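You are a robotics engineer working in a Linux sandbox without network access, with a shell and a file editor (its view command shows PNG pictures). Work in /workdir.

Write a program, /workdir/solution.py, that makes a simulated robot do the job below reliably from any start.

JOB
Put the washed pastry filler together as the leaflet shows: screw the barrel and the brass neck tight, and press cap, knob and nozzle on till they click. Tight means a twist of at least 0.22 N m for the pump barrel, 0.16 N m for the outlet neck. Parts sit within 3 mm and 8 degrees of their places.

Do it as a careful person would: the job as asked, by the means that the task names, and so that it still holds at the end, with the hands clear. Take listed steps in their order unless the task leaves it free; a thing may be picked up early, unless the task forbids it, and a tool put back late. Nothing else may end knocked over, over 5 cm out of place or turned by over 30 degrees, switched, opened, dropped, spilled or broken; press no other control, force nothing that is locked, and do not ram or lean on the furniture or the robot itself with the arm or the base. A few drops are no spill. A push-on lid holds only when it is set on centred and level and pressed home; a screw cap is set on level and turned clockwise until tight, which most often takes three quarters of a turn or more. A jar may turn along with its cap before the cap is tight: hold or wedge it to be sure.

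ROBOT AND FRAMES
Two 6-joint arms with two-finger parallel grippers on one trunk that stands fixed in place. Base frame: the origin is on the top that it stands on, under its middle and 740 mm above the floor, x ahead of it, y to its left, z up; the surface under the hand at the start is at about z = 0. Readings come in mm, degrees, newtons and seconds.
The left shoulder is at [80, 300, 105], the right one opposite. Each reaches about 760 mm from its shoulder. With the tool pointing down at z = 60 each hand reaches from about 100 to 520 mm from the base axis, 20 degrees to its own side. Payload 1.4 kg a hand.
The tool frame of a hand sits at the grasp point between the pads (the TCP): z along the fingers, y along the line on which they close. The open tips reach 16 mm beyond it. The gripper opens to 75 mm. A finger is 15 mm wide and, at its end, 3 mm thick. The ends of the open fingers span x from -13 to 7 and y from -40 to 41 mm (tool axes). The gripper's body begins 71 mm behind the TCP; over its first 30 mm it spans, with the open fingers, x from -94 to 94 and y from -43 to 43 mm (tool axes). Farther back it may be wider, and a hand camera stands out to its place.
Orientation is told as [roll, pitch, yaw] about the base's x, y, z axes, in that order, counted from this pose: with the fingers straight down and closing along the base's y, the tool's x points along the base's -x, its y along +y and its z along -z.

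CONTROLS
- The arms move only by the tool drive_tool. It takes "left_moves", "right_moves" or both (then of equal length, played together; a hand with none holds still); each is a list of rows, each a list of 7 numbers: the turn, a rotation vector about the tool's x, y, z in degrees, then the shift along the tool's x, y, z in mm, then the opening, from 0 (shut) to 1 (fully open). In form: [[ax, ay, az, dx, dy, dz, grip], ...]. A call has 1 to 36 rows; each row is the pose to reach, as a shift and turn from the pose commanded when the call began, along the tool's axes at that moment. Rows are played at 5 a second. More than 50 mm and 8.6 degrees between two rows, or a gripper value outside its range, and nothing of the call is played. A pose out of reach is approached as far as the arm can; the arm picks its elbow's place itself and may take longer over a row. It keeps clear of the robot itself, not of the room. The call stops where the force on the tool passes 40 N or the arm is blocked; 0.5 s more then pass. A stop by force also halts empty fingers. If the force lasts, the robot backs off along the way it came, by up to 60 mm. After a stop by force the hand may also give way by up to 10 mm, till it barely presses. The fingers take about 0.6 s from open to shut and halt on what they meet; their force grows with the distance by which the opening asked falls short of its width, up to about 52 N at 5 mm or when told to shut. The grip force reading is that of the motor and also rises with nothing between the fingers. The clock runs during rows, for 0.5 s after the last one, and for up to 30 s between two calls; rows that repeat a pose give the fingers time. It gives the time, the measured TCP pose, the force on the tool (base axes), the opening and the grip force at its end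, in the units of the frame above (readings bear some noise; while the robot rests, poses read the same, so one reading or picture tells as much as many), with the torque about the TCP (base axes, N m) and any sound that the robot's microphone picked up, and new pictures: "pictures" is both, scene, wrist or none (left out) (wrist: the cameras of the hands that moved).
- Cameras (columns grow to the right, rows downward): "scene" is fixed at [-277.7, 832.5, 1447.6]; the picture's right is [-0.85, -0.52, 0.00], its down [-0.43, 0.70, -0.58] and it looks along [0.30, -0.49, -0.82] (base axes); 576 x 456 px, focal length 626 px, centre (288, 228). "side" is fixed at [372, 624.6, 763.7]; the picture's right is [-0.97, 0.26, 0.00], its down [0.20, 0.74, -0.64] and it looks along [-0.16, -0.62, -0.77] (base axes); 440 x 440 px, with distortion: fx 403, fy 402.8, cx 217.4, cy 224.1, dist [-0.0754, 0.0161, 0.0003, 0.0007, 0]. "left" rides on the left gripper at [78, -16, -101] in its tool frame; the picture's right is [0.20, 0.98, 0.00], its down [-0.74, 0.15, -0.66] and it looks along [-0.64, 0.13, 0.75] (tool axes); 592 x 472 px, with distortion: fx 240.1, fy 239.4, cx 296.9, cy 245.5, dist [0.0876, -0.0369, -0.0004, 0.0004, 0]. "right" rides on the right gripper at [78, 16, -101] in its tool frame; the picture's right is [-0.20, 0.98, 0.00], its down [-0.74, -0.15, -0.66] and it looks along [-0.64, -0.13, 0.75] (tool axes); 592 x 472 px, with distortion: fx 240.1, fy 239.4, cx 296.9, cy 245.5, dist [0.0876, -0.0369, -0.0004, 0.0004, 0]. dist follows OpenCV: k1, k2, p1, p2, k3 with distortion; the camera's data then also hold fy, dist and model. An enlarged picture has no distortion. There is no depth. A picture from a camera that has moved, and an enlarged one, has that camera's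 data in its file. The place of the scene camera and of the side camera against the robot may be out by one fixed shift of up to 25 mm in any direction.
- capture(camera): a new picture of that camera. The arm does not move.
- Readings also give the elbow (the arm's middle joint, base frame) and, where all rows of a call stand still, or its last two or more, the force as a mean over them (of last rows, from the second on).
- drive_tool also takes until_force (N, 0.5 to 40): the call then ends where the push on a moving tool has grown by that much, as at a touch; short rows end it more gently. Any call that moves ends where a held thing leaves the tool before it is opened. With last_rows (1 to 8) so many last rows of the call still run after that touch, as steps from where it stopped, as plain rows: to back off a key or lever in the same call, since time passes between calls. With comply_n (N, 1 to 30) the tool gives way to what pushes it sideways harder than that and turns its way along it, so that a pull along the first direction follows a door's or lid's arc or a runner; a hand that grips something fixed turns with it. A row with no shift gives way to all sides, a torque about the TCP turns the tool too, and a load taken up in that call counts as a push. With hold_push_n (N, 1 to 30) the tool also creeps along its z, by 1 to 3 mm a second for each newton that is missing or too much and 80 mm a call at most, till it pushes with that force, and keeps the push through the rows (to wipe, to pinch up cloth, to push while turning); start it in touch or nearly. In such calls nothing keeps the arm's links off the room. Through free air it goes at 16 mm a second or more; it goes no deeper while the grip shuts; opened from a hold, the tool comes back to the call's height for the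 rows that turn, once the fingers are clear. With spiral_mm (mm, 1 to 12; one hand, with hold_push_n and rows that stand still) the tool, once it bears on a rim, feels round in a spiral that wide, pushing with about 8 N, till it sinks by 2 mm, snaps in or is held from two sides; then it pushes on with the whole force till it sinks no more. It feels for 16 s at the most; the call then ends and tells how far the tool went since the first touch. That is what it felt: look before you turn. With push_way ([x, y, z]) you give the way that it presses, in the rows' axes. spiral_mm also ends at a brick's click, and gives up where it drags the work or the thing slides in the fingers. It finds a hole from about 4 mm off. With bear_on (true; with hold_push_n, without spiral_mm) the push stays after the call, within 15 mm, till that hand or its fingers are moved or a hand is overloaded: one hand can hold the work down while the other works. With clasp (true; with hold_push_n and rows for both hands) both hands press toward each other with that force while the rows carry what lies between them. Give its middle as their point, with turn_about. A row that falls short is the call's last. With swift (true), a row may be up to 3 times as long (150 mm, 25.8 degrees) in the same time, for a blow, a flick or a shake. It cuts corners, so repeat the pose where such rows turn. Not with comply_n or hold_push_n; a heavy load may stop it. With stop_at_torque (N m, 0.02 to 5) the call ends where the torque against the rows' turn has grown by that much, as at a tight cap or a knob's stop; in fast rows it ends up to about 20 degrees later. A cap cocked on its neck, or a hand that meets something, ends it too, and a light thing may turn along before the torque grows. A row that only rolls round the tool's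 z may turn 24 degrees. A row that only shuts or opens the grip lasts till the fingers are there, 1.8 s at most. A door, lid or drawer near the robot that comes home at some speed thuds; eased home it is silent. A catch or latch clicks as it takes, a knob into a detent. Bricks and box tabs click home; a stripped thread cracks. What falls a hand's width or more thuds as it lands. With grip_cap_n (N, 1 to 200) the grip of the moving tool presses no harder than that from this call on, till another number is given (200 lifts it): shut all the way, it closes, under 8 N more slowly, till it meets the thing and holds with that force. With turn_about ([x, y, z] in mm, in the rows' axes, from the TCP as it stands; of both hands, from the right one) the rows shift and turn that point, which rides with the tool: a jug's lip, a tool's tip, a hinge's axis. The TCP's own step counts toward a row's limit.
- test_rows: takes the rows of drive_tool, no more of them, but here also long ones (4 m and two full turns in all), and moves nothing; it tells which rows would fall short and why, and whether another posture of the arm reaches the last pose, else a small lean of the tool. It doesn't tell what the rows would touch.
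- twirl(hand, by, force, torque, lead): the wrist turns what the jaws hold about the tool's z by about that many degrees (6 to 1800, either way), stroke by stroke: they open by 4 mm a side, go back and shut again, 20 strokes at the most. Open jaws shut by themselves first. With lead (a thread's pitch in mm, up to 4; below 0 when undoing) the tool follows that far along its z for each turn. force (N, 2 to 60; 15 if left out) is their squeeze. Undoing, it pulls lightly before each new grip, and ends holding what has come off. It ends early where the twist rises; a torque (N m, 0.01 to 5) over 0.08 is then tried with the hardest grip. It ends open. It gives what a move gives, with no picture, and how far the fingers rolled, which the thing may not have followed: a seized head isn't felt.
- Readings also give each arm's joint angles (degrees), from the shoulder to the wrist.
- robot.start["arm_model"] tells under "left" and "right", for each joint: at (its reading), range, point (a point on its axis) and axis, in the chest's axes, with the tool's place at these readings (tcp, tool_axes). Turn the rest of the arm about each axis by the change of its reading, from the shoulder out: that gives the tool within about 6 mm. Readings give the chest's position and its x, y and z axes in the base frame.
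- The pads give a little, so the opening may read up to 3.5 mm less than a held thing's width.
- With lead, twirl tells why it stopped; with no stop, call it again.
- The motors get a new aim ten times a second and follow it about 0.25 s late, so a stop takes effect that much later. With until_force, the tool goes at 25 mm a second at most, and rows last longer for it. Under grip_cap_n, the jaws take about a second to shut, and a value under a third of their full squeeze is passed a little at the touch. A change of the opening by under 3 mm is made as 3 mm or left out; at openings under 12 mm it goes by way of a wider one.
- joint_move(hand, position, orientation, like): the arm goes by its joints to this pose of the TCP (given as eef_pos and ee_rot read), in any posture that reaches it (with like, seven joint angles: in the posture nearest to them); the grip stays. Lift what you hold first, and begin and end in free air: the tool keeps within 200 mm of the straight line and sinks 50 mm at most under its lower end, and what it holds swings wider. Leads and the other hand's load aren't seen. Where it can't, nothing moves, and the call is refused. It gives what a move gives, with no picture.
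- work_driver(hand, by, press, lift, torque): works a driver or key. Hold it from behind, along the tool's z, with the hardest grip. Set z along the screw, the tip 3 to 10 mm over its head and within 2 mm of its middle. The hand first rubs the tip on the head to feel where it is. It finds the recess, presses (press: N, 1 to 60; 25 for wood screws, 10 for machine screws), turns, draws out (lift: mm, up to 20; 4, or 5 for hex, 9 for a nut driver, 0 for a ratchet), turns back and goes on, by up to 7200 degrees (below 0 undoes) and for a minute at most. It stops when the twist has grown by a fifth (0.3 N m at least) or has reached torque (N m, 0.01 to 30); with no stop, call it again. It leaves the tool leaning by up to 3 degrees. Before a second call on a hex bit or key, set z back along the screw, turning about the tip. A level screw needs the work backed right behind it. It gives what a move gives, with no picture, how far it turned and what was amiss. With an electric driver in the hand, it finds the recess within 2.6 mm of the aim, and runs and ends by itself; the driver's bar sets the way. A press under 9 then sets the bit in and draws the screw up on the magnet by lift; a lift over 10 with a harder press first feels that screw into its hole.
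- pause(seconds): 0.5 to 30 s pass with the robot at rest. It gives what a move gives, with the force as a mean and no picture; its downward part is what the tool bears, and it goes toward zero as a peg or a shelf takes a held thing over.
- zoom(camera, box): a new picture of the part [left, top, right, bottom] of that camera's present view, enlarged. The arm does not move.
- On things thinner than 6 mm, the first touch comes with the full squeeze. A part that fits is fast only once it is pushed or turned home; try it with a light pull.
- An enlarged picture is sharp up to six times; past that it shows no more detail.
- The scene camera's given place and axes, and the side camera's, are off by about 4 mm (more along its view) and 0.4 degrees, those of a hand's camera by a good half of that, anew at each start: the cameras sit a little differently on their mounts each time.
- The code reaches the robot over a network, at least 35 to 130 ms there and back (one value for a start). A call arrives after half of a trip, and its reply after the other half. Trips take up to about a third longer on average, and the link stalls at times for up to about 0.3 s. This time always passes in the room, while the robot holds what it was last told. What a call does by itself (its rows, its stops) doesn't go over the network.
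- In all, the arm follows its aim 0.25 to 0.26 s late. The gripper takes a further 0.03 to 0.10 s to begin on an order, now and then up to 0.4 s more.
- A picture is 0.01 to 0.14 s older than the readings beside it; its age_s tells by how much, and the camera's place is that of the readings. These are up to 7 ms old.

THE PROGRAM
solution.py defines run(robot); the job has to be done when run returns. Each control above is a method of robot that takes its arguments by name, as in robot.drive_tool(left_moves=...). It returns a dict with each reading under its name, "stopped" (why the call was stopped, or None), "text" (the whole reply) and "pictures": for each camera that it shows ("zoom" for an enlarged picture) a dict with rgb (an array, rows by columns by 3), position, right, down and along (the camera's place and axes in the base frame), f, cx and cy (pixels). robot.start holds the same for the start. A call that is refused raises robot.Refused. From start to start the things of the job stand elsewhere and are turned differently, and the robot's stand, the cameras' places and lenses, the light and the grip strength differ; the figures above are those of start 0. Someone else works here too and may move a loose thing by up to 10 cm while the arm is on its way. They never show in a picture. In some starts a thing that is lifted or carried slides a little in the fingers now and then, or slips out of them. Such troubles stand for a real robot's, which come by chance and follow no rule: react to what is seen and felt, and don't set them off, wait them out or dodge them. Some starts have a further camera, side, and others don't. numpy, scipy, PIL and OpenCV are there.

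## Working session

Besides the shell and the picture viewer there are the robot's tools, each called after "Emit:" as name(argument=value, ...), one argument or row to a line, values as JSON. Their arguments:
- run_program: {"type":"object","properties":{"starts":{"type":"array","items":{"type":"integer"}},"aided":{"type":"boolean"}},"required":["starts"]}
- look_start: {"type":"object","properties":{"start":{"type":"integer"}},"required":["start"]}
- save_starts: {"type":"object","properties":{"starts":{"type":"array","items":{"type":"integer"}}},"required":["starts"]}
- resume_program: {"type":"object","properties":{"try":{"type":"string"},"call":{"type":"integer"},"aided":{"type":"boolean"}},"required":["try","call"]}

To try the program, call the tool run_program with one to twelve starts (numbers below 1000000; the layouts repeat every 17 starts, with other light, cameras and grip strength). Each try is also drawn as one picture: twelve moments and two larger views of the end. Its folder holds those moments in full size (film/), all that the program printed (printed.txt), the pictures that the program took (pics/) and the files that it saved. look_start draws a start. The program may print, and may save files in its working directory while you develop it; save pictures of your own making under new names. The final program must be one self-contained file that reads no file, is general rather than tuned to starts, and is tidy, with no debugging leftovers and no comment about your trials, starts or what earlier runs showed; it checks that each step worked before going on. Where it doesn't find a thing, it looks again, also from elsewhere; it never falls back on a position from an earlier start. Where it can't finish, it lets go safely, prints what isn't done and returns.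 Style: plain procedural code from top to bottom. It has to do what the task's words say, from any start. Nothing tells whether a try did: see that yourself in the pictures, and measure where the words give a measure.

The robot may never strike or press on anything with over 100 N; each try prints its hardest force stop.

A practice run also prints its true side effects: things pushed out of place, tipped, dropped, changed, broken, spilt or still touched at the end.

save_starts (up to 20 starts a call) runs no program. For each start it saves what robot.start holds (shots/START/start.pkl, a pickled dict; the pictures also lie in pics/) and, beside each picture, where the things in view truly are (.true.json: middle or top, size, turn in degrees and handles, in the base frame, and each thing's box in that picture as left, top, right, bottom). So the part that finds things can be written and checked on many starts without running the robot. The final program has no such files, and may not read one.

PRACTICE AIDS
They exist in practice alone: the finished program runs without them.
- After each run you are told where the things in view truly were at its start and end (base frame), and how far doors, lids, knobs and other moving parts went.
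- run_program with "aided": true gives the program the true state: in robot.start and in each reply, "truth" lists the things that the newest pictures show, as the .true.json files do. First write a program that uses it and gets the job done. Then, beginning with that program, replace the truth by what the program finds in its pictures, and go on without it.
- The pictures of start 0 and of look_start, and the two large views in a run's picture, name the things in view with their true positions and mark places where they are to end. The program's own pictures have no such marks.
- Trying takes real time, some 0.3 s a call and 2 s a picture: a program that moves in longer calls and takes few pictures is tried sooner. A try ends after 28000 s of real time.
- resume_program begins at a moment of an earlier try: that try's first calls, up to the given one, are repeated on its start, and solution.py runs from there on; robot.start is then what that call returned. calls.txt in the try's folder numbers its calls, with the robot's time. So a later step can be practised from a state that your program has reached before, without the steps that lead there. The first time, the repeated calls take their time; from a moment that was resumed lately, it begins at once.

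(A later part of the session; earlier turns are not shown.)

```bash
cd /workdir; cat src/e_room.py src/f_move.py src/g_survey.py
```

```text
# ---------------------------------------------------------------- keeping clear

def finger_balls():
    out = []
    for z in (14.5, 10, 5, -1, -7, -14, -23, -34, -48):
        r = np.interp(-z, (-16, 12, 50), (3, 7, 23)) / 2
        back = np.interp(-z, (-16, 12, 32, 48), (-5, -30, -55, -98))
        out += [(x, r, z, r) for x in np.linspace(7 - r, back + r, 4 if z > -20 else 5)]
    return np.array(out)


FINGER_BALLS = finger_balls()
PALM_BALLS = np.array([(x, y, -72, 16) for x in (-5, -25, -45, -65, -83) for y in (-32, -11, 11, 32)]
                      + [(-44, 0, -100, 33), (-44, 0, -130, 33), (-82, 0, -92, 19), (0, 0, -112, 16), (25, 0, -112, 18), (50, 0, -112, 22)])
LINK_BALLS = ((1, (0, 0, 90), 45), (1, (0, 0, 180), 45), (2, (0, 0, 0), 50), (2, (70, 0, 55), 40), (2, (160, 0, 60), 35),
              (3, (0, 0, 0), 45), (3, (50, 0, -60), 42), (4, (0, 0, 0), 40))
# The room round both feet that the robot keeps its hands out of, seen from either foot.
FEET = shape([([(0, -64), (78, -64), (78, 80), (0, 80)], (0, y)) for y in (-600, 0, 600)],
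             [np.add(block(46, 117, -64, -14), (0, y, 0)) for y in (-600, 0, 600)])
PARK = {name: np.array([side * 60, -25, 95, 70, 0, 0.0]) for name, side in zip(HANDS, (1, -1))}


def hand_balls(arm, gap):
    """Centres and radii of balls that fill the gripper, in the tool's frame, for one opening or for many."""
    balls = np.r_[FINGER_BALLS, FINGER_BALLS * [1, -1, 1, 1], PALM_BALLS, [[84, arm.mount[1, 3], -106, 25]]]
    sides = np.r_[np.repeat([0.5, -0.5], len(FINGER_BALLS)), np.zeros(len(PALM_BALLS) + 1)]
    return balls + np.multiply.outer(gap, np.outer(sides, [0, 1, 0, 0]))


def link_balls(w, arm, q):
    frames = chain(q + joint_errors(w, arm, q))
    foot = foot_pose(w, arm)
    centres = np.concatenate([carry(foot @ frames[link], [at]) for link, at, _ in LINK_BALLS], -2)
    return foot @ frames[-1], centres, np.array([ball[2] for ball in LINK_BALLS], float)


def room_round(w, centres, radii):
    """For each set of balls, the smallest gap to the table and to the things on it."""
    gaps = centres[..., 2] - radii
    if w.base.T is not None:
        gaps = np.minimum(gaps, WALL - (centres - w.base.T[:3, 3]) @ w.base.T[:3, 1] - radii)
    for thing in w.things.values():
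        if thing.T is not None and not thing.holder:
            T = place_of(w, thing)
            near = np.nonzero(centres[..., 2] - radii < carry(T, thing.body.skin)[:, 2].max() + 40)
            points = carry(inverse(T), centres[near])
            close = ((points > thing.body.low - 40 - radii[near[1], None]) & (points < thing.body.high + 40 + radii[near[1], None])).all(1)
            near = near[0][close], near[1][close]
            gaps[near] = np.minimum(gaps[near], distance_to(thing.body, points[close]) - radii[near[1]])
    return gaps


def room_to_itself(q, balls):
    """For each posture, the gap between the hand and the arms' feet, or between its camera and its upper arm."""
    frames = chain(q)
    centres, radii = carry(frames[-1], balls[..., :3]), np.broadcast_to(balls[..., 3], (len(q), balls.shape[-2]))
    camera = carry(inverse(frames[1]), centres[:, -1:])[:, 0]
    gaps = length(camera - np.clip(camera, 0, 264 * UP)) - radii[:, -1] - 42
    near = length(frames[-1][:, :2, 3] - np.round(frames[-1][:, :2, 3] / 600) * (0, 600)) < 280
    to_feet = distance_to(FEET, centres[near].reshape(-1, 3)).reshape(radii[near].shape) - radii[near]
    gaps[near] = np.minimum(gaps[near], to_feet.min(1))
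    return gaps


def clearance(w, arm, q, gap=None):
    """For each posture, the smallest gap between the arm and everything else, 40 at the most.

    With no opening given, it is for the hand as it is, with what it holds and the other arm where it stands."""
    T, links, link_radii = link_balls(w, arm, q)
    balls = hand_balls(arm, arm.gap if gap is None else gap)
    own = room_to_itself(q, balls)
    if gap is None and arm.load:
        points = carry(arm.load.T, arm.load.body.skin)
        balls = np.r_[balls, np.c_[points, np.zeros(len(points))]]
    centres = np.concatenate([carry(T, balls[..., :3]), links], 1)
    radii = np.r_[balls.reshape(-1, *balls.shape[-2:])[0, :, 3], link_radii]
    gaps = np.minimum(room_round(w, centres, radii).min(1), own)
    if gap is None:
        other = w.arms[HANDS[arm.name == 'left']]
        tool, places, sizes = link_balls(w, other, other.q)
        for centre, size in (*zip(places, sizes + 10), (carry(tool, [-20, 0, -60]), 125)):
            gaps = np.minimum(gaps, (length(centres[:, ::-1][:, ::2] - centre) - radii[::-1][::2]).min(1) - size)
    return np.minimum(gaps, 40)


def route(w, arm, goal, margin):
    """Postures that lead to the goal through free air, or None. The margin shrinks toward ends that have less."""
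    ends = np.array([arm.q, goal])
    tools = link_balls(w, arm, ends)[0]
    lifts = [[0, -8, 0, 0, 0, 0], [0, -18, 0, 0, 0, 0], [0, -8, -14, 14, 0, 0], [0, -32, 8, 0, 0, 0], [0, -20, -20, 20, 0, 0]]
    strays = np.random.default_rng(0).normal([0, -12, 0, 0, 0, 0], [20, 14, 18, 25, 25, 25], (30, 6))
    nodes = np.r_[np.clip(ends[:, None] + np.r_[lifts, strays], LOW + 3, HIGH - 3).reshape(-1, 6),
                  [[q[0], -15, 85, 70, 0, q[5]] for q in ends],
                  *[joints_for(w, arm, shift(0, 0, up) @ tools @ shift(0, 0, -back)) for up, back in ((40, 0), (100, 0), (20, 50))]]
    limit = np.minimum(clearance(w, arm, ends) - 1.5, margin)

    def free(qs):
        away = length(link_balls(w, arm, qs)[0][:, None, :3, 3] - tools[:, :3, 3])
        return clearance(w, arm, qs) > np.minimum((limit + 0.2 * away).min(1), margin)

    nodes = nodes[joint_room(nodes) > 0]
    nodes = np.r_[ends, nodes[free(nodes)]]
    costs, passed = length((nodes[:, None] - nodes) * [1.5, 1.5, 1, 0.7, 0.5, 0.3]) + 3, set()
    for _ in range(250):
        onward, path = dijkstra(costs, indices=1, return_predecessors=True)[1], [0]
        while path[-1] > 1 or len(path) == 1:
            path.append(onward[path[-1]])
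        if path[-1] < 0:
            break
        for a, b in zip(path, path[1:]):
            if (a, b) not in passed and not free(np.array(waypoints(nodes[a], [nodes[b]], 12, 5))).all():
                costs[[a, b]] += 2
                costs[:, [a, b]] += 2
                costs[a, b] = costs[b, a] = np.inf
                break
            passed.add((a, b))
        else:
            return list(nodes[path[1:]])
    return None


def views_of(w, arm, target, distance, slant=12, floor=0, avoid=()):
    """Postures from which the camera sees the target well, best first; avoid lists directions that were tried."""
    bearing, lean, roll, far, aim = np.random.default_rng(0).uniform([0, 0, 0, -0.25, 14], [360, 70, 360, 0.7, 32], (14000, 5)).T
    cameras = shift(*target) @ turn(2, bearing) @ turn(1, lean) @ shift(0, 0, distance * np.exp(far)) @ turn(0, 180) @ turn(2, roll) @ turn(0, -aim)
    tools = cameras @ inverse(arm.mount)
    q = joints_for(w, arm, tools)
    cost = np.abs(lean - slant) + 70 * np.abs(far) + 0.5 * np.abs(aim - 25) + 0.12 * length(q - arm.q) + 0.15 * np.abs(q[:, 4])
    for way in avoid:
        cost += 1.5 * np.maximum(35 - angle_between(cameras[:, :3, 3] - target, way), 0)
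    best = np.nonzero(joint_room(q) > 3)[0]
    balls = hand_balls(arm, 75)
    best = best[(carry(tools[best], balls[:, :3])[..., 2] - balls[:, 3]).min(1, initial=999) > floor]
    for thing in w.things.values():
        if thing.T is not None and not thing.holder and length(middle_of(w, thing) - target) > 15:
            back = inverse(place_of(w, thing))
            cost[best] += 60 * hidden_by(thing.body, carry(back, cameras[best, :3, 3]), carry(back, target + 3 * UP))
    for batch in np.array_split(best[np.argsort(cost[best])][:600], 10):
        yield from q[batch[clearance(w, arm, q[batch]) > 22]] if len(batch) else ()


# ---------------------------------------------------------------- moving

class Slipped(Exception):
    """The held part has left the fingers."""


def holds(arm, width):
    return max(width - 6, 0.4 * width) < arm.gap < width + 3


def waypoints(start, goals, step=40, swing=8):
    """The joint angles of the rows that lead through the goals."""
    out = []
    for goal in goals:
        n = 1
        while True:
            qs = start + (goal - start) * np.linspace(0, 1, n + 1)[:, None]
            T = chain(qs)[-1]
            moves = inverse(T[:-1]) @ T[1:]
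            angles = np.degrees(np.arccos(np.clip((np.trace(moves, axis1=1, axis2=2) - 2) / 2, -1, 1)))
            excess = max(length(moves[:, :3, 3]).max() / step, angles.max() / swing)
            if excess <= 1:
                break
            n = int(n * excess) + 1
        out += list(qs[1:])
        start = goal
    return out


def drive(w, arm, goals, grip=None, rest=1, step=40, **options):
    """Leads the joints through the goals. Their aim runs a little ahead, to make up for friction. Returns the last reply."""
    arm.grip = arm.grip if grip is None else float(np.clip(grip / 75, 0, 1))
    before, aims, passed = arm.aim - arm.lead, [arm.aim], [arm.q, *goals[:-1]]
    for goal in goals:
        arm.lead = np.clip(arm.lead + 0.3 * (goal - before), np.minimum(arm.lead, -0.55 * LAG), np.maximum(arm.lead, 0.55 * LAG))
        aims.append(goal + arm.lead)
        before = goal
    path = waypoints(arm.aim, aims[1:], step) + aims[-1:] * rest
    for i in range(0, len(path), 36):
        rows = [[*np.roll(unscrew(inverse(chain(arm.aim)[-1]) @ T), 3).tolist(), arm.grip] for T in chain(np.array(path[i:i + 36]))[-1]]
        reply = read(w, w.robot.drive_tool(**{arm.name + '_moves': rows}, **options))
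        arm.aim = arm.q + arm.lead if reply['stopped'] else path[i:i + 36][-1]
        if reply['stopped']:
            break
    for move in np.diff([*passed, arm.q], axis=0):
        arm.way = np.clip(arm.way + move / 0.14, -1, 1)
    if arm.load and not arm.gap > 0.4 * arm.width:
        put(w, arm.load, at_rest(w, arm.load.body, np.eye(4), middle_of(w, arm.load)), [0] * 6)
        arm.load = None
        raise Slipped
    return reply


def in_reach(postures):
    """The postures up to the first one that the arm can't take."""
    return list(takewhile(lambda q: joint_room(q) > -1.5, postures))


def settle(arm, gain=0.65):
    """In free air, learns how far the joints trail their aim."""
    lag = arm.aim - arm.q
    excess = lag - np.clip(lag, -1.3 * LAG, 1.3 * LAG)
    arm.aim, arm.lead = arm.aim - excess, arm.lead + gain * (lag - excess - arm.lead)


def aim_pose(w, arm):
    """Where the tool would be if nothing held it up."""
    return tool_pose(w, arm, arm.aim - arm.lead)


def slide(w, arm, T, step=10, **options):
    """Moves the tool in a straight line to T, as far as the arm reaches."""
    here = aim_pose(w, arm)
    move = unscrew(inverse(here) @ T)
    count = int(max(length(move[:3]) / step, length(move[3:]) / 5)) + 1
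    q = joints_for(w, arm, np.array([here @ screw(move * (i + 1) / count) for i in range(count)]))
    return drive(w, arm, in_reach(q), **options)


def miss(w, arm, T):
    """How far the tool is from T, along the world's axes."""
    return tool_pose(w, arm)[:3, 3] - T[:3, 3]


def reach(w, arm, T, within=0.9, tries=4, **options):
    """Slides the tool to T and makes good what it falls short, unless it touches something. Says whether it got there."""
    force = arm.force
    for _ in range(tries):
        if slide(w, arm, T, **options)['stopped'] or length(miss(w, arm, T)) > 10:
            return False
        settle(arm)
        log('   reach', miss(w, arm, T))  #DEV
        if length(miss(w, arm, T) * [1, 1, 0.6]) < within or arm.force[2] > force[2] + 12:
            break
    return length(miss(w, arm, T)) < 2 + within


def travel(w, arm, goal):
    """Takes the arm to a posture through free air, gently if it carries something. Says whether it got there."""
    way = route(w, arm, goal, 20) or route(w, arm, goal, 6) if joint_room(goal) > -1.5 else None
    if way is None:
        log('no route', arm.q, goal)  #DEV
        return False
    stopped = drive(w, arm, way, step=14 if arm.load else 40)['stopped']
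    settle(arm, 1)
    return not stopped and length(arm.q - goal) < 8


def take_turn(w, arm):
    """Parks the other arm, so that this one has the table to itself."""
    other = w.arms[HANDS[arm.name == 'left']]
    if length(other.q - PARK[other.name]) > 10 and not travel(w, other, PARK[other.name]):
        drive(w, other, [other.q - [0, 20, 0, 0, 0, 0], PARK[other.name]])


def go_and_see(w, arm, target, distance, **wishes):
    """Takes the arm's camera to a view of the target. Says whether it got there."""
    return any(travel(w, arm, q) for q in islice(views_of(w, arm, target, distance, **wishes), 6))


def zoom_box(w, arm, target, half):
    """The box of the camera's view that shows so many mm round the target."""
    at = carry(inverse(camera_pose(w, arm)), target)
    size = np.clip(half * arm.lens.focal[1] / at[2] * 2 / arm.lens.size[1], 0.2, 0.99) * arm.lens.size
    corner = np.clip(project(arm.lens, at)[0] - size / 2, 0, arm.lens.size - size)
    return np.r_[corner, corner + size]


# ---------------------------------------------------------------- looking round

def nearest_arm(w, point):
    return min(w.arms.values(), key=lambda arm: length(arm.foot[:2, 3] - point[:2]))


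def look(w, arm, target, half):
    """An enlarged picture of the target, by which the arm takes its bearings on the base, the boards and the fitted parts."""
    pic = picture(w, arm, zoom_box(w, arm, target, half))
    base, doubt = follow(w, pic, w.base), w.P.copy()
    if base.in_view and not base.good:
        shake(w, arm, 0.6)
        base = follow(w, pic, w.base, least=0.42)
        log('  base?', base.match)  #DEV
        w.P = w.P if base.good else doubt
    w.base_missed = 0 if base.good else w.base_missed + (base.in_view and base.match < 0.17)
    pic.marks = base.good + sum(follow(w, pic, t).good for t in placed(w) if t.name in BOARDS or t.fitted)
    return pic


def flat(T):
    return shift(T[0, 3], T[1, 3], 0) @ turn(2, np.degrees(np.arctan2(T[1, 0], T[0, 0])))


def first_glance(w):
    """Rough poses of the base and of both boards, from pictures taken high over the table."""
    pics = []
    for arm, side in zip(w.arms.values(), (1, -1)):
        drive(w, arm, [arm.q - [0, 15, 0, 0, 0, 0]])
        for swing, gap in ((-45, 24), (-10, 50), (25, 75)):
            drive(w, arm, [np.array([side * swing, -22, 102, 85, 0, 0.0])], grip=gap)
            pics.append(picture(w, arm))
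            follow_fingers(w, picture(w, arm, [198, 140, 395, 297]))
        drive(w, arm, [PARK[arm.name]])
    boards = []
    for score, T in guesses(w, w.things['pump board'], pics, [(350, 0)], 700):
        if score > 0.3 and all(length(T[:3, 3] - other[:3, 3]) > 220 for other in boards):
            boards.append(T)
    centre = np.mean([T[:2, 3] for T in boards[:2]], 0) if len(boards) > 1 else (350, 0)
    return [T for _, T in guesses(w, w.base, pics, [centre], 160 if len(boards) > 1 else 600)[:1]], [T[:3, 3] for T in boards[:2]]


def overlook(w, arm, near, tried=()):
    """A picture of a place from high above it, or None."""
    take_turn(w, arm)
    if go_and_see(w, arm, near, 320, floor=150, avoid=tried):
        return picture(w, arm, zoom_box(w, arm, near, 190))
    return None


def suppose(w, thing, pic, near):
    """How well the base or a board fits the picture near a point, and its pose there. Nothing is learnt from it."""
    kept = thing.T, w.P.copy()
    found = find(w, thing, [pic], [near], 140, 0.2) if pic else 0, thing.T
    thing.T, w.P = kept
    return found


def pin_down(w, arm, thing, near, moved=np.inf):
    """Finds the base or a board near a point, and sets the arm's bearings by it. Says whether it was found.

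    If it was known, it is placed anew only where it has moved by so many mm or degrees."""
    tried = []
    for least in (0.53, 0.45, 0.35):
        pic = overlook(w, arm, near, tried)
        score, T = suppose(w, thing, pic, near)
        log('pin', arm.name, thing.name, score)  #DEV
        if score > least:
            if thing.T is None or length(unscrew(inverse(thing.T) @ flat(T))) > moved:
                put(w, thing, flat(T), [30, 30, 0.1, 0.05, 0.05, 8])
            if follow(w, pic, thing, least=0.3, start=inverse(pic.pose) @ T).good:
                return True
        tried += [pic.pose[:3, 3] - near] if pic else []
    return False


def place_leaflet(w, base, spread):
    """Believes the leaflet to stand behind the base."""
    put(w, w.things['leaflet'], flat(base) @ turn(2, 180 * (base[:2, 1] @ base[:2, 3] < 0)) @ shift(0, 255, 0), spread)


def find_fixtures(w):
    """Finds the base, the boards and the leaflet. Says whether the base was found."""
    bases, places = first_glance(w)
    if not bases:
        return False
    near, boards, scores = bases[0][:3, 3], [w.things[name] for name in BOARDS], np.zeros((2, 2))
    place_leaflet(w, bases[0], [0] * 6)
    for arm in sorted(w.arms.values(), key=lambda arm: length(arm.foot[:3, 3] - near)):
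        if not pin_down(w, arm, w.base, near + 30 * UP):
            return False
        place_leaflet(w, w.base.T, [30, 12, 0.1, 0.05, 0.05, 2])
    # The boards look much alike, so they are told apart by the pairing that fits best.
    for i, place in enumerate(places):
        pic = overlook(w, nearest_arm(w, place - near), place)
        scores[i] = [max(suppose(w, board, pic, place)[0], 0.35) for board in boards]
    log('boards', scores)  #DEV
    for board, place in zip(boards if np.trace(scores) > np.trace(scores[::-1]) else boards[::-1], places):
        pin_down(w, nearest_arm(w, place - near), board, place)
    return True


def find_base_again(w):
    """Looks for the base round where it stood, after pictures that should have shown it there did not."""
    along, near, w.base_missed = w.base.T[:3, 0], middle_of(w, w.base), 0
    pin_down(w, nearest_arm(w, near), w.base, near, 12)
    w.base.T = w.base.T @ turn(2, 180 * (along @ w.base.T[:3, 0] < 0))
    log('base again', w.base.T[:3, 3], w.base.T[:3, 0], TRUE.get('base'))  #DEV


def sweep(w, spots, times, most):
    """Pictures that show each of the spots so many times, taken by the nearer arm."""
    pics = []
    spots = spots[room_round(w, spots[:, None] + 8 * UP, np.zeros(1))[:, 0] > 0]
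    need = np.full(len(spots), float(times))
    near = np.exp(-(length(spots[:, None] - spots) / 130) ** 2)
    mine = {name: np.array([nearest_arm(w, spot).name == name for spot in spots]) for name in HANDS}
    for arm in w.arms.values():
        for _ in range(most):
            wish = near @ (need * mine[arm.name]) ** 2
            if wish.max() < 2.5:
                break
            take_turn(w, arm)
            target = spots[wish.argmax()]
            if go_and_see(w, arm, target, 320, floor=150, avoid=[pic.pose[:3, 3] - target for pic in pics[-2:]]):
                pic = look(w, arm, target, 190)
                local = carry(inverse(pic.pose), spots)
                need -= project(pic.lens, local)[1] & ~in_front(blockers_of(w, pic, None), local) & (length(local) < 550)
                pic.from_base = inverse(w.base.T) @ pic.pose
                pics.append(pic)
            need = np.maximum(need - 0.4 * near[wish.argmax()], 0)
    for pic in pics:
        pic.pose = w.base.T @ pic.from_base
    return pics


def table_spots(w, along=700, ahead=WALL - 25, behind=425):
    """Spots within reach on the table: so far to either side of the base, toward the wall and toward the robot."""
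    spots = np.stack(np.meshgrid(np.arange(-along, along + 1, 50), np.arange(-behind, ahead + 1, 50), 20), -1)
    spots = carry(w.base.T, spots.reshape(-1, 3))
    return spots[[length(spot - nearest_arm(w, spot).foot[:3, 3]) < 750 for spot in spots]]


def survey(w):
    """Finds the loose parts round the base and the boards."""
    pics = [pic for pic in sweep(w, table_spots(w, 450, 200, 200), 3, 8) if pic.marks]
    dump(w, pics)  #DEV
    leaflet, guess = w.things['leaflet'], w.things['leaflet'].T
    if not best_of(w, leaflet, [guess @ shift(x, 0, 0) for x in (0, -45, 45, -90, 90)], pics, [18, 12, 0.1, 0.05, 0.05, 2], 0.3):
        put(w, leaflet, guess, [0] * 6)
    for name in NAMES[len(FIXTURES):]:
        score = find(w, w.things[name], pics, table_spots(w, 450, 200, 250), 50, 0.3)
        log(name, score, true_error(w, w.things[name]))  #DEV
```

```bash
cd /workdir; cat src/h_plan.py src/i_handle.py
```

```text
# ---------------------------------------------------------------- choosing grips

def leaflet_step(name, on, x, entry, release, home, lean, squeeze, finish):
    return Bag(name=name, on=on, x=x, entry=entry, release=release, home=home, lean=lean, squeeze=squeeze, finish=finish)


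# The part, what takes it and where along the base; the heights of its lower end as it meets that, is let go
# and is home; how far the hand may lean, how hard it squeezes, and what makes the part fast.
STEPS = [leaflet_step(*row) for row in (
    ('ball', 'base', IN, 53, 53, 19, 35, 15, 'set'),
    ('ball 2', 'base', OUT, 53, 53, 19, 35, 15, 'set'),
    ('cage', 'base', IN, 50, 32, 21, 60, 200, 'set'),
    ('gasket', 'base', PUMP, 50, 51, 34, 25, 5, 'sweep'),
    ('barrel', 'base', PUMP, 50, 45, 38.5, 60, 200, 'screw'),
    ('neck', 'base', OUT, 50, 45, 39.5, 60, 200, 'screw'),
    ('piston', 'barrel', PUMP, 113.5, 40, 39, 60, 200, 'set'),
    ('cap', 'piston', PUMP, 144, 104, 104, 50, 200, 'press'),
    ('knob', 'piston', PUMP, 153.5, 141.5, 141.5, 60, 200, 'press'),
    ('nozzle', 'neck', OUT, 84.5, 73, 72.5, 60, 200, 'press'),
    ('collar', 'nozzle', OUT, 127.5, 74.5, 72.5, 50, 20, 'set'),
    ('hopper', 'base', IN, 50, 40, 39, 45, 200, 'set'),
    ('cover', 'hopper', IN, 127, 121.5, 121, 50, 200, 'set'))]
HOVER = 20

# Where the fingers may pinch each kind: heights along its axis, the width there, the stretch that has
# this width, how far the pinch lies off the axis, and whether the part can be fitted in that grip.
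PINCHES = {
    'ball': [([8], 16, (8, 8), 0, True)],
    'cage': [([38, 32, 26], 13, (20, 46), 0, True), ([9], 24, (0, 16), 0, False)],
    'gasket': [([2.6, 3.3, 4], 39, (0, 5), 0, True)],
    'barrel': [([62, 50], 40, (0, 75), 0, True), ([35, 15], 40, (0, 75), 0, False)],
    'neck': [([23], 32, (11, 33), 0, True), ([40], 16, (33, 45), 0, False), ([4], 24, (0, 11), 0, False)],
    'piston': [([92, 86], 10, (14, 113), 0, True), ([65, 35], 10, (14, 113), 0, False), ([7], 29, (0, 14), 0, False)],
    'cap': [([8], 49, (0, 16), 0, True)],
    'knob': [([13], 32, (6, 20), 0, True)],
    'nozzle': [([12, 16], 23, (0, 20), 0, True)],
    'collar': [([7], 54, (0, 13), 0, True)],
    'hopper': [([77], 3.3, (44, 88), side * 36.2, True) for side in (1, -1)],
    'cover': [([21], 18, (10, 29), 0, True)],
}
LEANS = np.array([0, 10, 20, 30, 37, 44, 51, 58, 66, 90, 114, 122, 129, 136, 143, 150, 165])
SPINS, FINE_SPINS = np.arange(0, 360, 15), np.arange(0, 360, 3)
SPARES = (17, 7)
SLANTS = (0, -12, 12)
LYING = {'cage': 98, 'piston': 95, 'nozzle': 101}


def grips_of(arm, thing):
    """All grips on a thing, as poses of the tool in its frame, apart from the spin about its axis."""
    out = []
    for heights, width, (low, high), aside, final in PINCHES[thing.kind]:
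        blade = thing.kind == 'cage' and final
        aheads = {14: 0} if thing.kind == 'gasket' else {3: 0, 7: 0, 11: 0, 13.5: 0, 15.5: 0} if blade else {3: 0, 7: 0, 11: 0, 13.5: 30}
        for height, lean, ahead in product(heights, np.r_[-LEANS[:0:-1], LEANS, 180], aheads):
            G = shift(0, aside, height) @ turn(1, lean + 180) @ shift(1, 0, -ahead)
            x, _, z = carry(inverse(G), np.outer(np.arange(low, high + 0.5), UP)).T
            touch = ((z < 16) & (z > -12) & (x < 7) & (x > np.interp(z, (-12, 16), (-29, -4.4)))).sum()
            balls = hand_balls(arm, width + 3 + 2 * bool(aside))
            if (distance_to(thing.body, carry(G, balls[:, :3])) > balls[:, 3] - 0.5).all():
                cost = 60 / (touch + 4) + 0.25 * ahead + 0.03 * abs(height - thing.body.middle[2]) + aheads[ahead]
                out.append((G, width, lean, cost, final))
    for lean, ahead in product((-90, 90), (5, 9, 12)) if thing.kind in ('cage', 'neck', 'knob', 'nozzle') else ():
        out.append((pose(at=thing.body.middle) @ turn(1, lean + 180) @ turn(2, 90) @ shift(1, 0, -ahead), thing.body.high[2], lean, 12 + ahead, False))
    return Bag(**dict(zip(('G', 'width', 'lean', 'cost', 'final'), map(np.array, zip(*out)))))


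def grip_costs(w, arm, T, G, opening, lift, spins=SPINS, slack=0):
    """The cost of each grip at each spin on a thing at T; endless where the arm can't take it and go straight up by the lift.

    Slack eases the margins, for a grip that came out a little off the planned one."""
    tools = (T @ turn(2, spins)) @ G[:, None]
    costs = np.full(tools.shape[:2], np.inf)
    corners = [(x, y, z) for x, z in ((7, 16), (-98, -50), (98, -95)) for y in (-3, 3)]
    g, s = np.nonzero(carry(tools, corners)[..., 2].min(-1) > -slack)
    q = joints_for(w, arm, tools[g, s])
    ok = joint_room(q) > 2 - slack
    g, s, q = g[ok], s[ok], q[ok]
    room = np.minimum(joint_room(q), joint_room(joints_for(w, arm, shift(0, 0, np.broadcast_to(lift, len(G))[g]) @ tools[g, s])) + 1 + slack)
    ok = np.nonzero(room > 2 - slack)[0]
    for part in np.array_split(ok, len(ok) // 500 + 1) if len(ok) else ():
        gaps = clearance(w, arm, q[part], opening[g[part]])
        cost = np.interp(gaps, (-2, 0.8, 2, 5, 20), (130, 12, 5, 2, 0.4)) + 25 / np.maximum(room[part], 0.5) + 0.03 * np.abs(q[part, 4]) + 0.01 * np.abs(q[part, 5])
        cost += 0.06 * np.maximum(length(tools[g[part], s[part], :2, 3] - arm.foot[:2, 3]) - 420, 0)
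        costs[g[part], s[part]] = np.where(gaps > 0.8 - slack, cost, np.inf)
    return costs


def raised(tool, height):
    """The pose of the tool moved up as steeply as it can be while the open fingers slide off what lies between them."""
    closing = tool[..., :3, 1]
    return pose(at=height * unit(UP - closing * closing[..., 2:])) @ tool


def approach_costs(w, arm, tools, opening):
    """For each pose of the tool, the cost of what the open fingers pass closely on their way down to it."""
    balls = hand_balls(arm, opening)[:, :2 * len(FINGER_BALLS)]
    centres = np.concatenate([carry(raised(tools, height), balls[..., :3]) for height in (8, 18, 30)], 1)
    gaps = room_round(w, centres, np.tile(balls[0, :, 3], 3)).min(1)
    return np.where(gaps > -0.7, np.interp(gaps, (-0.7, 1, 3), (60, 8, 0)), np.inf)


def pick_costs(w, arm, thing, grips, spins):
    """The costs of taking a thing where it lies, by how far the fingers open, grip and spin, and those spins."""
    spins = spins + np.degrees(np.arctan2(thing.T[2, 1], thing.T[2, 0]))
    costs = np.array([grip_costs(w, arm, thing.T, grips.G, grips.width + spare, 45, spins, 1.5) + 30 / spare for spare in SPARES])
    found = np.argwhere(np.isfinite(costs))
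    for part in np.array_split(found, len(found) // 500 + 1) if len(found) else ():
        spare, g, s = part.T
        tools = thing.T @ turn(2, spins[s]) @ grips.G[g]
        costs[spare, g, s] += approach_costs(w, arm, tools, grips.width[g] + np.take(SPARES, spare))
    if thing.kind == 'barrel' and abs(thing.T[2, 2]) < 0.5:
        # It rolls off at a touch, so the fingers had better open wide.
        costs[1] += 12
    if thing.kind == 'cage':
        costs += 6 * np.abs(np.sin(np.radians(spins)))
    return costs + grips.cost[:, None] + 25 * np.abs((thing.T @ turn(2, spins))[:, 2, 1]), spins


def rest_costs(w, arm, rest, G, width, slack=0):
    """The costs of setting a thing down, by how far it leans as it is let go, grip and spin."""
    return np.array([grip_costs(w, arm, shift(0, 0, abs(slant) / 6) @ rest.T, G @ turn(1, slant), width + 14, 45, rest.spins, slack) + abs(slant)
                     for slant in SLANTS])


def seat_pose(w, step, height):
    """The pose of a step's part with its lower end at this height over the table, in line with what takes it."""
    at = carry(w.base.T, [step.x, 0, height])
    if step.on != 'base':
        T = place_of(w, w.things[step.on])
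        at = T[:3, 3] + T[:3, 2] * min(height - T[2, 3], w.things[step.on].body.high[2])
    return pose(w.base.T[:3, :3], [at[0], at[1], height])


def approach(step):
    """The heights at which a part stops over its seat to be lined up. The hopper passes over the cage's stem first."""
    return step.entry + np.array((17 + HOVER, 17 + 4, 4) if step.name == 'hopper' else (HOVER, 4))


def seat_costs(w, arm, thing, step, G, width, spins=SPINS, slack=0):
    """The cost of fitting the part with each grip at each spin."""
    lean = angle_between(-G[:, :3, 2], UP)
    costs = np.full((len(G), len(spins)), np.inf)
    ok = lean < step.lean + 3 * slack
    lift = np.maximum(approach(step)[0] - step.release, thing.body.high[2] + 18 - G[ok, 2, 3])
    costs[ok] = grip_costs(w, arm, seat_pose(w, step, step.release), G[ok], width[ok] + 10, lift, spins, slack)
    return costs + 0.12 * lean[:, None]


def free_spots(w, thing, count):
    """Places on the bare table with room round them, among the things that are known to stand on it."""
    known = np.concatenate([carry(t.T, t.body.skin)[:, :2] for t in map(w.things.get, FIXTURES) if t.T is not None])
    hull = ConvexHull(known).equations
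    spots = grid_round((350, 0), 10, 20, 30).reshape(-1, 3)
    spots = spots[((spots[:, :2] @ hull[:, :2].T + hull[:, 2]).max(1) < -20) & (spots[:, 0] > 110)]
    room = np.full(len(spots), 90.0)
    for other in w.things.values():
        if other.T is not None and other is not thing and not other.holder:
            room = np.minimum(room, distance_to(other.body, carry(inverse(place_of(w, other)), spots)))
    wish, out = room - 0.04 * length(spots - w.base.T[:3, 3]), []
    for _ in range(count):
        if room[wish.argmax()] > thing.body.size + 12:
            out.append(spots[wish.argmax()])
        wish -= 60 * np.exp(-(length(spots - spots[wish.argmax()]) / 80) ** 2)
    return out


def plan_grip(w, thing, step):
    """The best arm and grip to take a thing with, and where it may be set down for a better grip."""
    arms = list(w.arms.values())
    grips = grips_of(arms[0], thing)
    again = np.zeros((2, len(grips.lean)))
    for name, lean in thing.tried:
        again[HANDS.index(name)] += np.abs(grips.lean - lean) < 10
    for spins in (SPINS, FINE_SPINS):
        picks = [pick_costs(w, arm, thing, grips, spins) for arm in arms]
        first = np.array([costs.min((0, 2)) for costs, _ in picks]) + 5 * again ** 2
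        if first.min() < 35:
            break
    kept, thing.T = thing.T, None
    last = np.array([seat_costs(w, arm, thing, step, grips.G, grips.width).min(1) for arm in arms]) + np.where(grips.final, 0, np.inf)
    onward, rests = last, []
    for turns, enough in (([np.eye(4)], 45), (turn(2, np.arange(0, 360, 45)) @ turn(1, LYING.get(thing.kind, 90)), 55)):
        if (first + onward).min() > enough and np.isfinite(first).any():
            for spot, rot in product(free_spots(w, thing, 8 if len(turns) == 1 else 5), turns):
                rests.append(Bag(T=at_rest(w, thing.body, rot, spot), spins=SPINS if len(turns) == 1 else np.array([0, 180])))
                rests[-1].costs = np.array([rest_costs(w, arm, rests[-1], grips.G, grips.width).min(2) for arm in arms])
            for _ in range(3):
                for rest in rests:
                    rest.value = (rest.costs[:, 0] + grips.cost + onward).min() + 20 + 5 * len(thing.tried)
                onward = np.min([last] + [rest.costs.min(1) + rest.value for rest in rests], 0)
    thing.T = kept
    a, g = np.unravel_index((first + onward).argmin(), first.shape)
    log('plan', thing.name, arms[a].name, 'lean', grips.lean[g], 'G', grips.G[g][:3, 3], 'first', first[a, g], 'last', last[a, g], 'onward', onward[a, g], len(rests))  #DEV
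    if not np.isfinite(first[a, g] + onward[a, g]):
        return None
    costs, spins = picks[a]
    spare, spin = np.unravel_index(costs[:, g].argmin(), costs[:, g].shape)
    thing.tried.append((arms[a].name, grips.lean[g]))
    for rest in rests:
        rest.spins = rest.spins - spins[spin]
    return Bag(arm=arms[a], G=turn(2, spins[spin]) @ grips.G[g], width=grips.width[g], opening=grips.width[g] + SPARES[spare],
               direct=last[a, g] <= onward[a, g], rests=rests)


# ---------------------------------------------------------------- taking and setting down

def seen(w, pic, thing, least=0.27):
    found = follow(w, pic, thing, least=least)
    log('  see', thing.name, (found.match, found.share, found.surprise, found.step), pic.marks, true_error(w, thing))  #DEV
    snap(w, pic, thing.name)  #DEV
    return found.good


def close_looks(w, point, distance, half, slants, avoid=()):
    """Pictures of a place from several sides, if possible from other directions than those to avoid."""
    arm, pics = nearest_arm(w, point), []
    take_turn(w, arm)
    for slant in slants:
        if go_and_see(w, arm, point, distance, slant=slant, avoid=[*avoid, *(pic.pose[:3, 3] - point for pic in pics)]):
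            pics.append(look(w, arm, point, half))
    return pics


def look_alikes(thing):
    """The pose of a thing, and those that are easily taken for it."""
    if thing.kind == 'cage':
        return [thing.T @ turn(2, spin) for spin in (0, 45, 90, 135)]
    return [thing.T] + [upside_down(thing.body, thing.T)] * (thing.kind in ('knob', 'cap', 'collar', 'neck'))


def examine(w, thing, likely=()):
    """Finds out from close by exactly how a loose thing lies, with some likely poses in mind. Says whether it is there."""
    point = middle_of(w, thing)
    known = [thing.T, at_rest(w, thing.body, np.eye(4), point), *likely]
    pics = close_looks(w, point, 170 + thing.body.size, 70 + thing.body.size, (15, 45), thing.seen_from)
    thing.seen_from = [pic.pose[:3, 3] - point for pic in pics]
    if pics and find(w, thing, pics, [point], 30):
        known += look_alikes(thing)
    score = best_of(w, thing, known, pics, [3, 3, 3, 7, 7, 15], 0.35)
    if score and thing.kind == 'barrel': log('ribs', ribs(w, pics, thing))  #DEV
    if score and thing.kind == 'barrel' and ribs(w, pics, thing) < 0:
        put(w, thing, upside_down(thing.body, thing.T), [1.2, 1.2, 1.2, 3, 3, 6])
    log('inspect', thing.name, point, score, true_error(w, thing))  #DEV
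    for i, pic in enumerate(pics): snap(w, pic, thing.name + '_i%d' % i)  #DEV
    if score:
        lowest = min(carry(thing.T, thing.body.skin), key=lambda corner: corner[2])
        thing.T = shift(0, 0, np.clip(ground_at(w, lowest) - lowest[2], 0, 4) * (thing.kind != 'ball')) @ thing.T
    return bool(score)


def inspect(w, thing):
    """Finds out how a loose thing lies; searches in wider and wider rings if it is gone. Says whether it was found."""
    point = middle_of(w, w.base if thing.T is None else thing)
    if thing.T is not None and examine(w, thing):
        return True
    spots = table_spots(w)
    away = length((spots - point)[:, :2])
    for near, far in ((0, 170), (140, 400), (370, 2000), (0, 400)):
        ring, thing.not_at = spots[(away >= near) & (away < far)], []
        pics = sweep(w, ring, 3, 8) if len(ring) else []
        log('search', thing.name, near, far, len(pics), TRUE.get(thing.name))  #DEV
        dump(w, pics, 'search%d' % DEV.n)  #DEV
        while pics and len(thing.not_at) < 3 and find(w, thing, pics, ring, 40, 0.3):
            place = middle_of(w, thing)
            if examine(w, thing):
                thing.not_at = []
                return True
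            thing.not_at.append(place)
    return False


def set_fingers(w, arm, gap, squeeze=200):
    return drive(w, arm, [], grip=gap, rest=3, grip_cap_n=squeeze)


def open_fingers(w, arm, gap):
    """Opens the fingers. Tips that are wedged in a hole are drawn out first, so that they lift nothing along."""
    set_fingers(w, arm, gap)
    if arm.gap < gap - 5:
        log('WEDGED', arm.gap)  #DEV
        set_fingers(w, arm, arm.gap - 3, 5)
        slide(w, arm, shift(0, 0, 7) @ tool_pose(w, arm))
        set_fingers(w, arm, gap)


def come_down(w, arm, thing, G):
    """Brings the open fingers down round a thing by sight. Says whether they got there; a grip that was blocked counts twice as tried."""
    clear = travel(w, arm, joints_for(w, arm, raised(thing.T @ G, 45)))
    for heights in ((45, 20), (5, 0)) if clear else ():
        pic = look(w, arm, middle_of(w, thing), thing.body.size + 30)
        there = seen(w, pic, thing)
        if not there:
            shake(w, arm, 0.6)
            there = seen(w, pic, thing, 0.38)
        clear = not there or all(reach(w, arm, raised(thing.T @ G, height), 1.1 + height / 30, until_force=22) for height in heights)
        if not (there and clear):
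            slide(w, arm, raised(thing.T @ G, 45))
            break
    thing.tried += thing.tried[-1:] * (not clear)
    return clear and there


def straighten(w, arm, step):
    """Sets a held part upright that has caught askew in its seat, so that it doesn't bind as it is lifted."""
    T = place_of(w, arm.load)
    if off_seat(w, arm.load, step) < 15 and T[2, 2] > 0.8 and T[2, 3] > step.home:
        upright = screw([0, 0, 0, *np.degrees(np.cross(T[:3, 2], UP))]) @ T
        log('  straighten', T[:3, 3], T[:3, 2])  #DEV
        reach(w, arm, pose(upright[:3, :3], seat_pose(w, step, T[2, 3] + 5)[:3, 3]) @ inverse(arm.load.T), 1.5, 2)


def pick(w, thing, plan, step):
    """Takes a thing and lifts it. Says whether it is in the hand."""
    arm = plan.arm
    take_turn(w, arm)
    set_fingers(w, arm, plan.opening)
    if not come_down(w, arm, thing, plan.G):
        return False
    off = unscrew(inverse(thing.T @ plan.G) @ tool_pose(w, arm))
    log('  close', thing.name, off)  #DEV
    set_fingers(w, arm, 0, step.squeeze)
    if thing.kind == 'cage' and plan.width < 20:
        # The flat stem turns between the fingers until they hold its faces or its edges.
        plan.width, spin = (4, 0) if arm.gap < 7 else (13, 90)
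        plan.G = turn(2, spin - np.degrees(np.arctan2(-plan.G[0, 1], plan.G[1, 1]))) @ plan.G
    log('  gap', arm.gap, plan.width)  #DEV
    if holds(arm, plan.width):
        put(w, thing, inverse(plan.G @ screw(off * [1, 0, 1, 0, 1, 0])), [2, 0.5, 2, 2, 5, 2], holder=arm)
        arm.load, arm.width, arm.pinch, thing.seen_from = thing, plan.width, plan.G[2, 3], []
        straighten(w, arm, step)
    else:
        set_fingers(w, arm, plan.opening)
    slide(w, arm, raised(tool_pose(w, arm), 45))
    shake(w, arm)
    if arm.load:
        look_in_hand(w, arm, middle_of(w, thing))
    return bool(arm.load)


def shake(w, arm, degrees=0.25):
    """Allows for the arm's bending under a load that has changed."""
    w.P[arm.slots[LOCAL], arm.slots[LOCAL]] += degrees ** 2


def loosen(w, arm, degrees):
    """Forgets the play of the joints, and takes it to be at least so wide."""
    slots = arm.slots[PLAY]
    w.x[slots] = w.P[slots] = w.P[:, slots] = 0
    w.P[slots, slots] = np.maximum(SPREAD[PLAY], degrees) ** 2


def slid_pose(w, pic, thing):
    """Where a held part sits if the picture clearly shows it slid down or swung round between the pads; else None."""
    tool, blockers, marks = tool_pose(w, thing.holder), blockers_of(w, pic, thing), []
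    for fall, swing in ((0, 0), (6, 0), (12, 0), (18, 0), (25, 0), (4, -15), (4, 15), (8, -35), (8, 35)):
        T = pose(at=8 * UP - fall * tool[2, :3] * [1, 0, 1]) @ turn(1, swing) @ shift(0, 0, -8) @ thing.T
        doubt = spread_about(inverse(T) @ shift(0, 0, 8), [2.5, 0.7, 2.5, 1.5, 5, 1.5])
        found = fit(pic, thing.body, thing.colour, inverse(pic.pose) @ tool @ T, doubt, blockers)
        marks.append((found.match * min(found.share / 0.6, 1), T @ screw(found.step)))
        if marks[0][0] > 0.66:
            return None
    log('  slid?', np.array([mark for mark, _ in marks]))  #DEV
    mark, T = max(marks, key=lambda pair: pair[0])
    return T if mark > max(marks[0][0] + 0.06, 0.3) else None


def look_in_hand(w, arm, target):
    """Looks how the part sits in the fingers, and where the hand is."""
    thing = arm.load
    pic = look(w, arm, target, thing.body.size + 40)
    T = None if thing.kind == 'ball' else slid_pose(w, pic, thing)
    if T is not None:
        log('SLID', unscrew(T @ inverse(thing.T)))  #DEV
        put(w, thing, T, [1.5, 0.5, 1.5, 1.5, 3, 1.5], holder=arm)
    for spread in ([0.5, 0.1, 0.5, 0.3, 1.5, 0.3], [4, 1, 4, 3, 15, 3]):
        unsettle(w, thing, spread)
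        if seen(w, pic, thing):
            break


def let_go(w, arm, spare, lift):
    """Opens the fingers and draws the hand up."""
    put(w, arm.load, place_of(w, arm.load), [1.5, 1.5, 2, 4, 4, 4])
    arm.load = None
    open_fingers(w, arm, arm.width + spare)
    shake(w, arm)
    slide(w, arm, raised(tool_pose(w, arm), lift))


def set_down(w, arm, rests):
    """Stands or lays the held part where it can be taken again with a better grip."""
    thing, G = arm.load, inverse(arm.load.T)
    costs = [rest_costs(w, arm, rest, G[None], np.array([arm.width]), 2.5)[:, 0] + rest.value for rest in rests]
    for i in np.argsort([cost.min() for cost in costs])[:4]:
        slant, spin = np.unravel_index(costs[i].argmin(), costs[i].shape)
        T = shift(0, 0, abs(SLANTS[slant]) / 6) @ rests[i].T @ turn(2, rests[i].spins[spin])
        log('  set down', T[:3, 3], SLANTS[slant], costs[i].min())  #DEV
        if np.isfinite(costs[i].min()) and travel(w, arm, joints_for(w, arm, shift(0, 0, 45) @ T @ G @ turn(1, SLANTS[slant]))):
            look_in_hand(w, arm, middle_of(w, thing))
            lower(w, arm, T @ inverse(thing.T) @ turn(1, SLANTS[slant]))
            thing.T = T
            return True
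    return False


def lower(w, arm, goal):
    """Takes the tool straight over or under the goal, until the held part rests on the ground, and lets go."""
    points = carry(goal @ arm.load.T, arm.load.body.skin)
    tips = carry(goal, [(x, y * arm.gap / 2, 16) for x in (-4.4, 7) for y in (-1, 1)])
    depth = min(points[:, 2].min(), tips[:, 2].min() - 1) - ground_at(w, points.mean(0))
    reach(w, arm, shift(0, 0, 8 - depth) @ goal, until_force=22)
    slide(w, arm, shift(0, 0, -1 - depth) @ goal, step=3, until_force=15)
    let_go(w, arm, 14, 45)


def put_back(w, arm, T):
    """Sets the held part on a free spot, upright or tilted as it lay at T."""
    thing = arm.load
    turns = [np.eye(4), *(turn(2, np.arange(0, 360, 45)) @ pose(T[:3, :3]))]
    rests = [Bag(T=at_rest(w, thing.body, rot, spot), spins=SPINS, value=0) for spot, rot in product(free_spots(w, thing, 6), turns)]
    if not set_down(w, arm, rests):
        goal = T @ inverse(thing.T)
        lower(w, arm, goal if travel(w, arm, joints_for(w, arm, shift(0, 0, 45) @ goal)) else tool_pose(w, arm))
```

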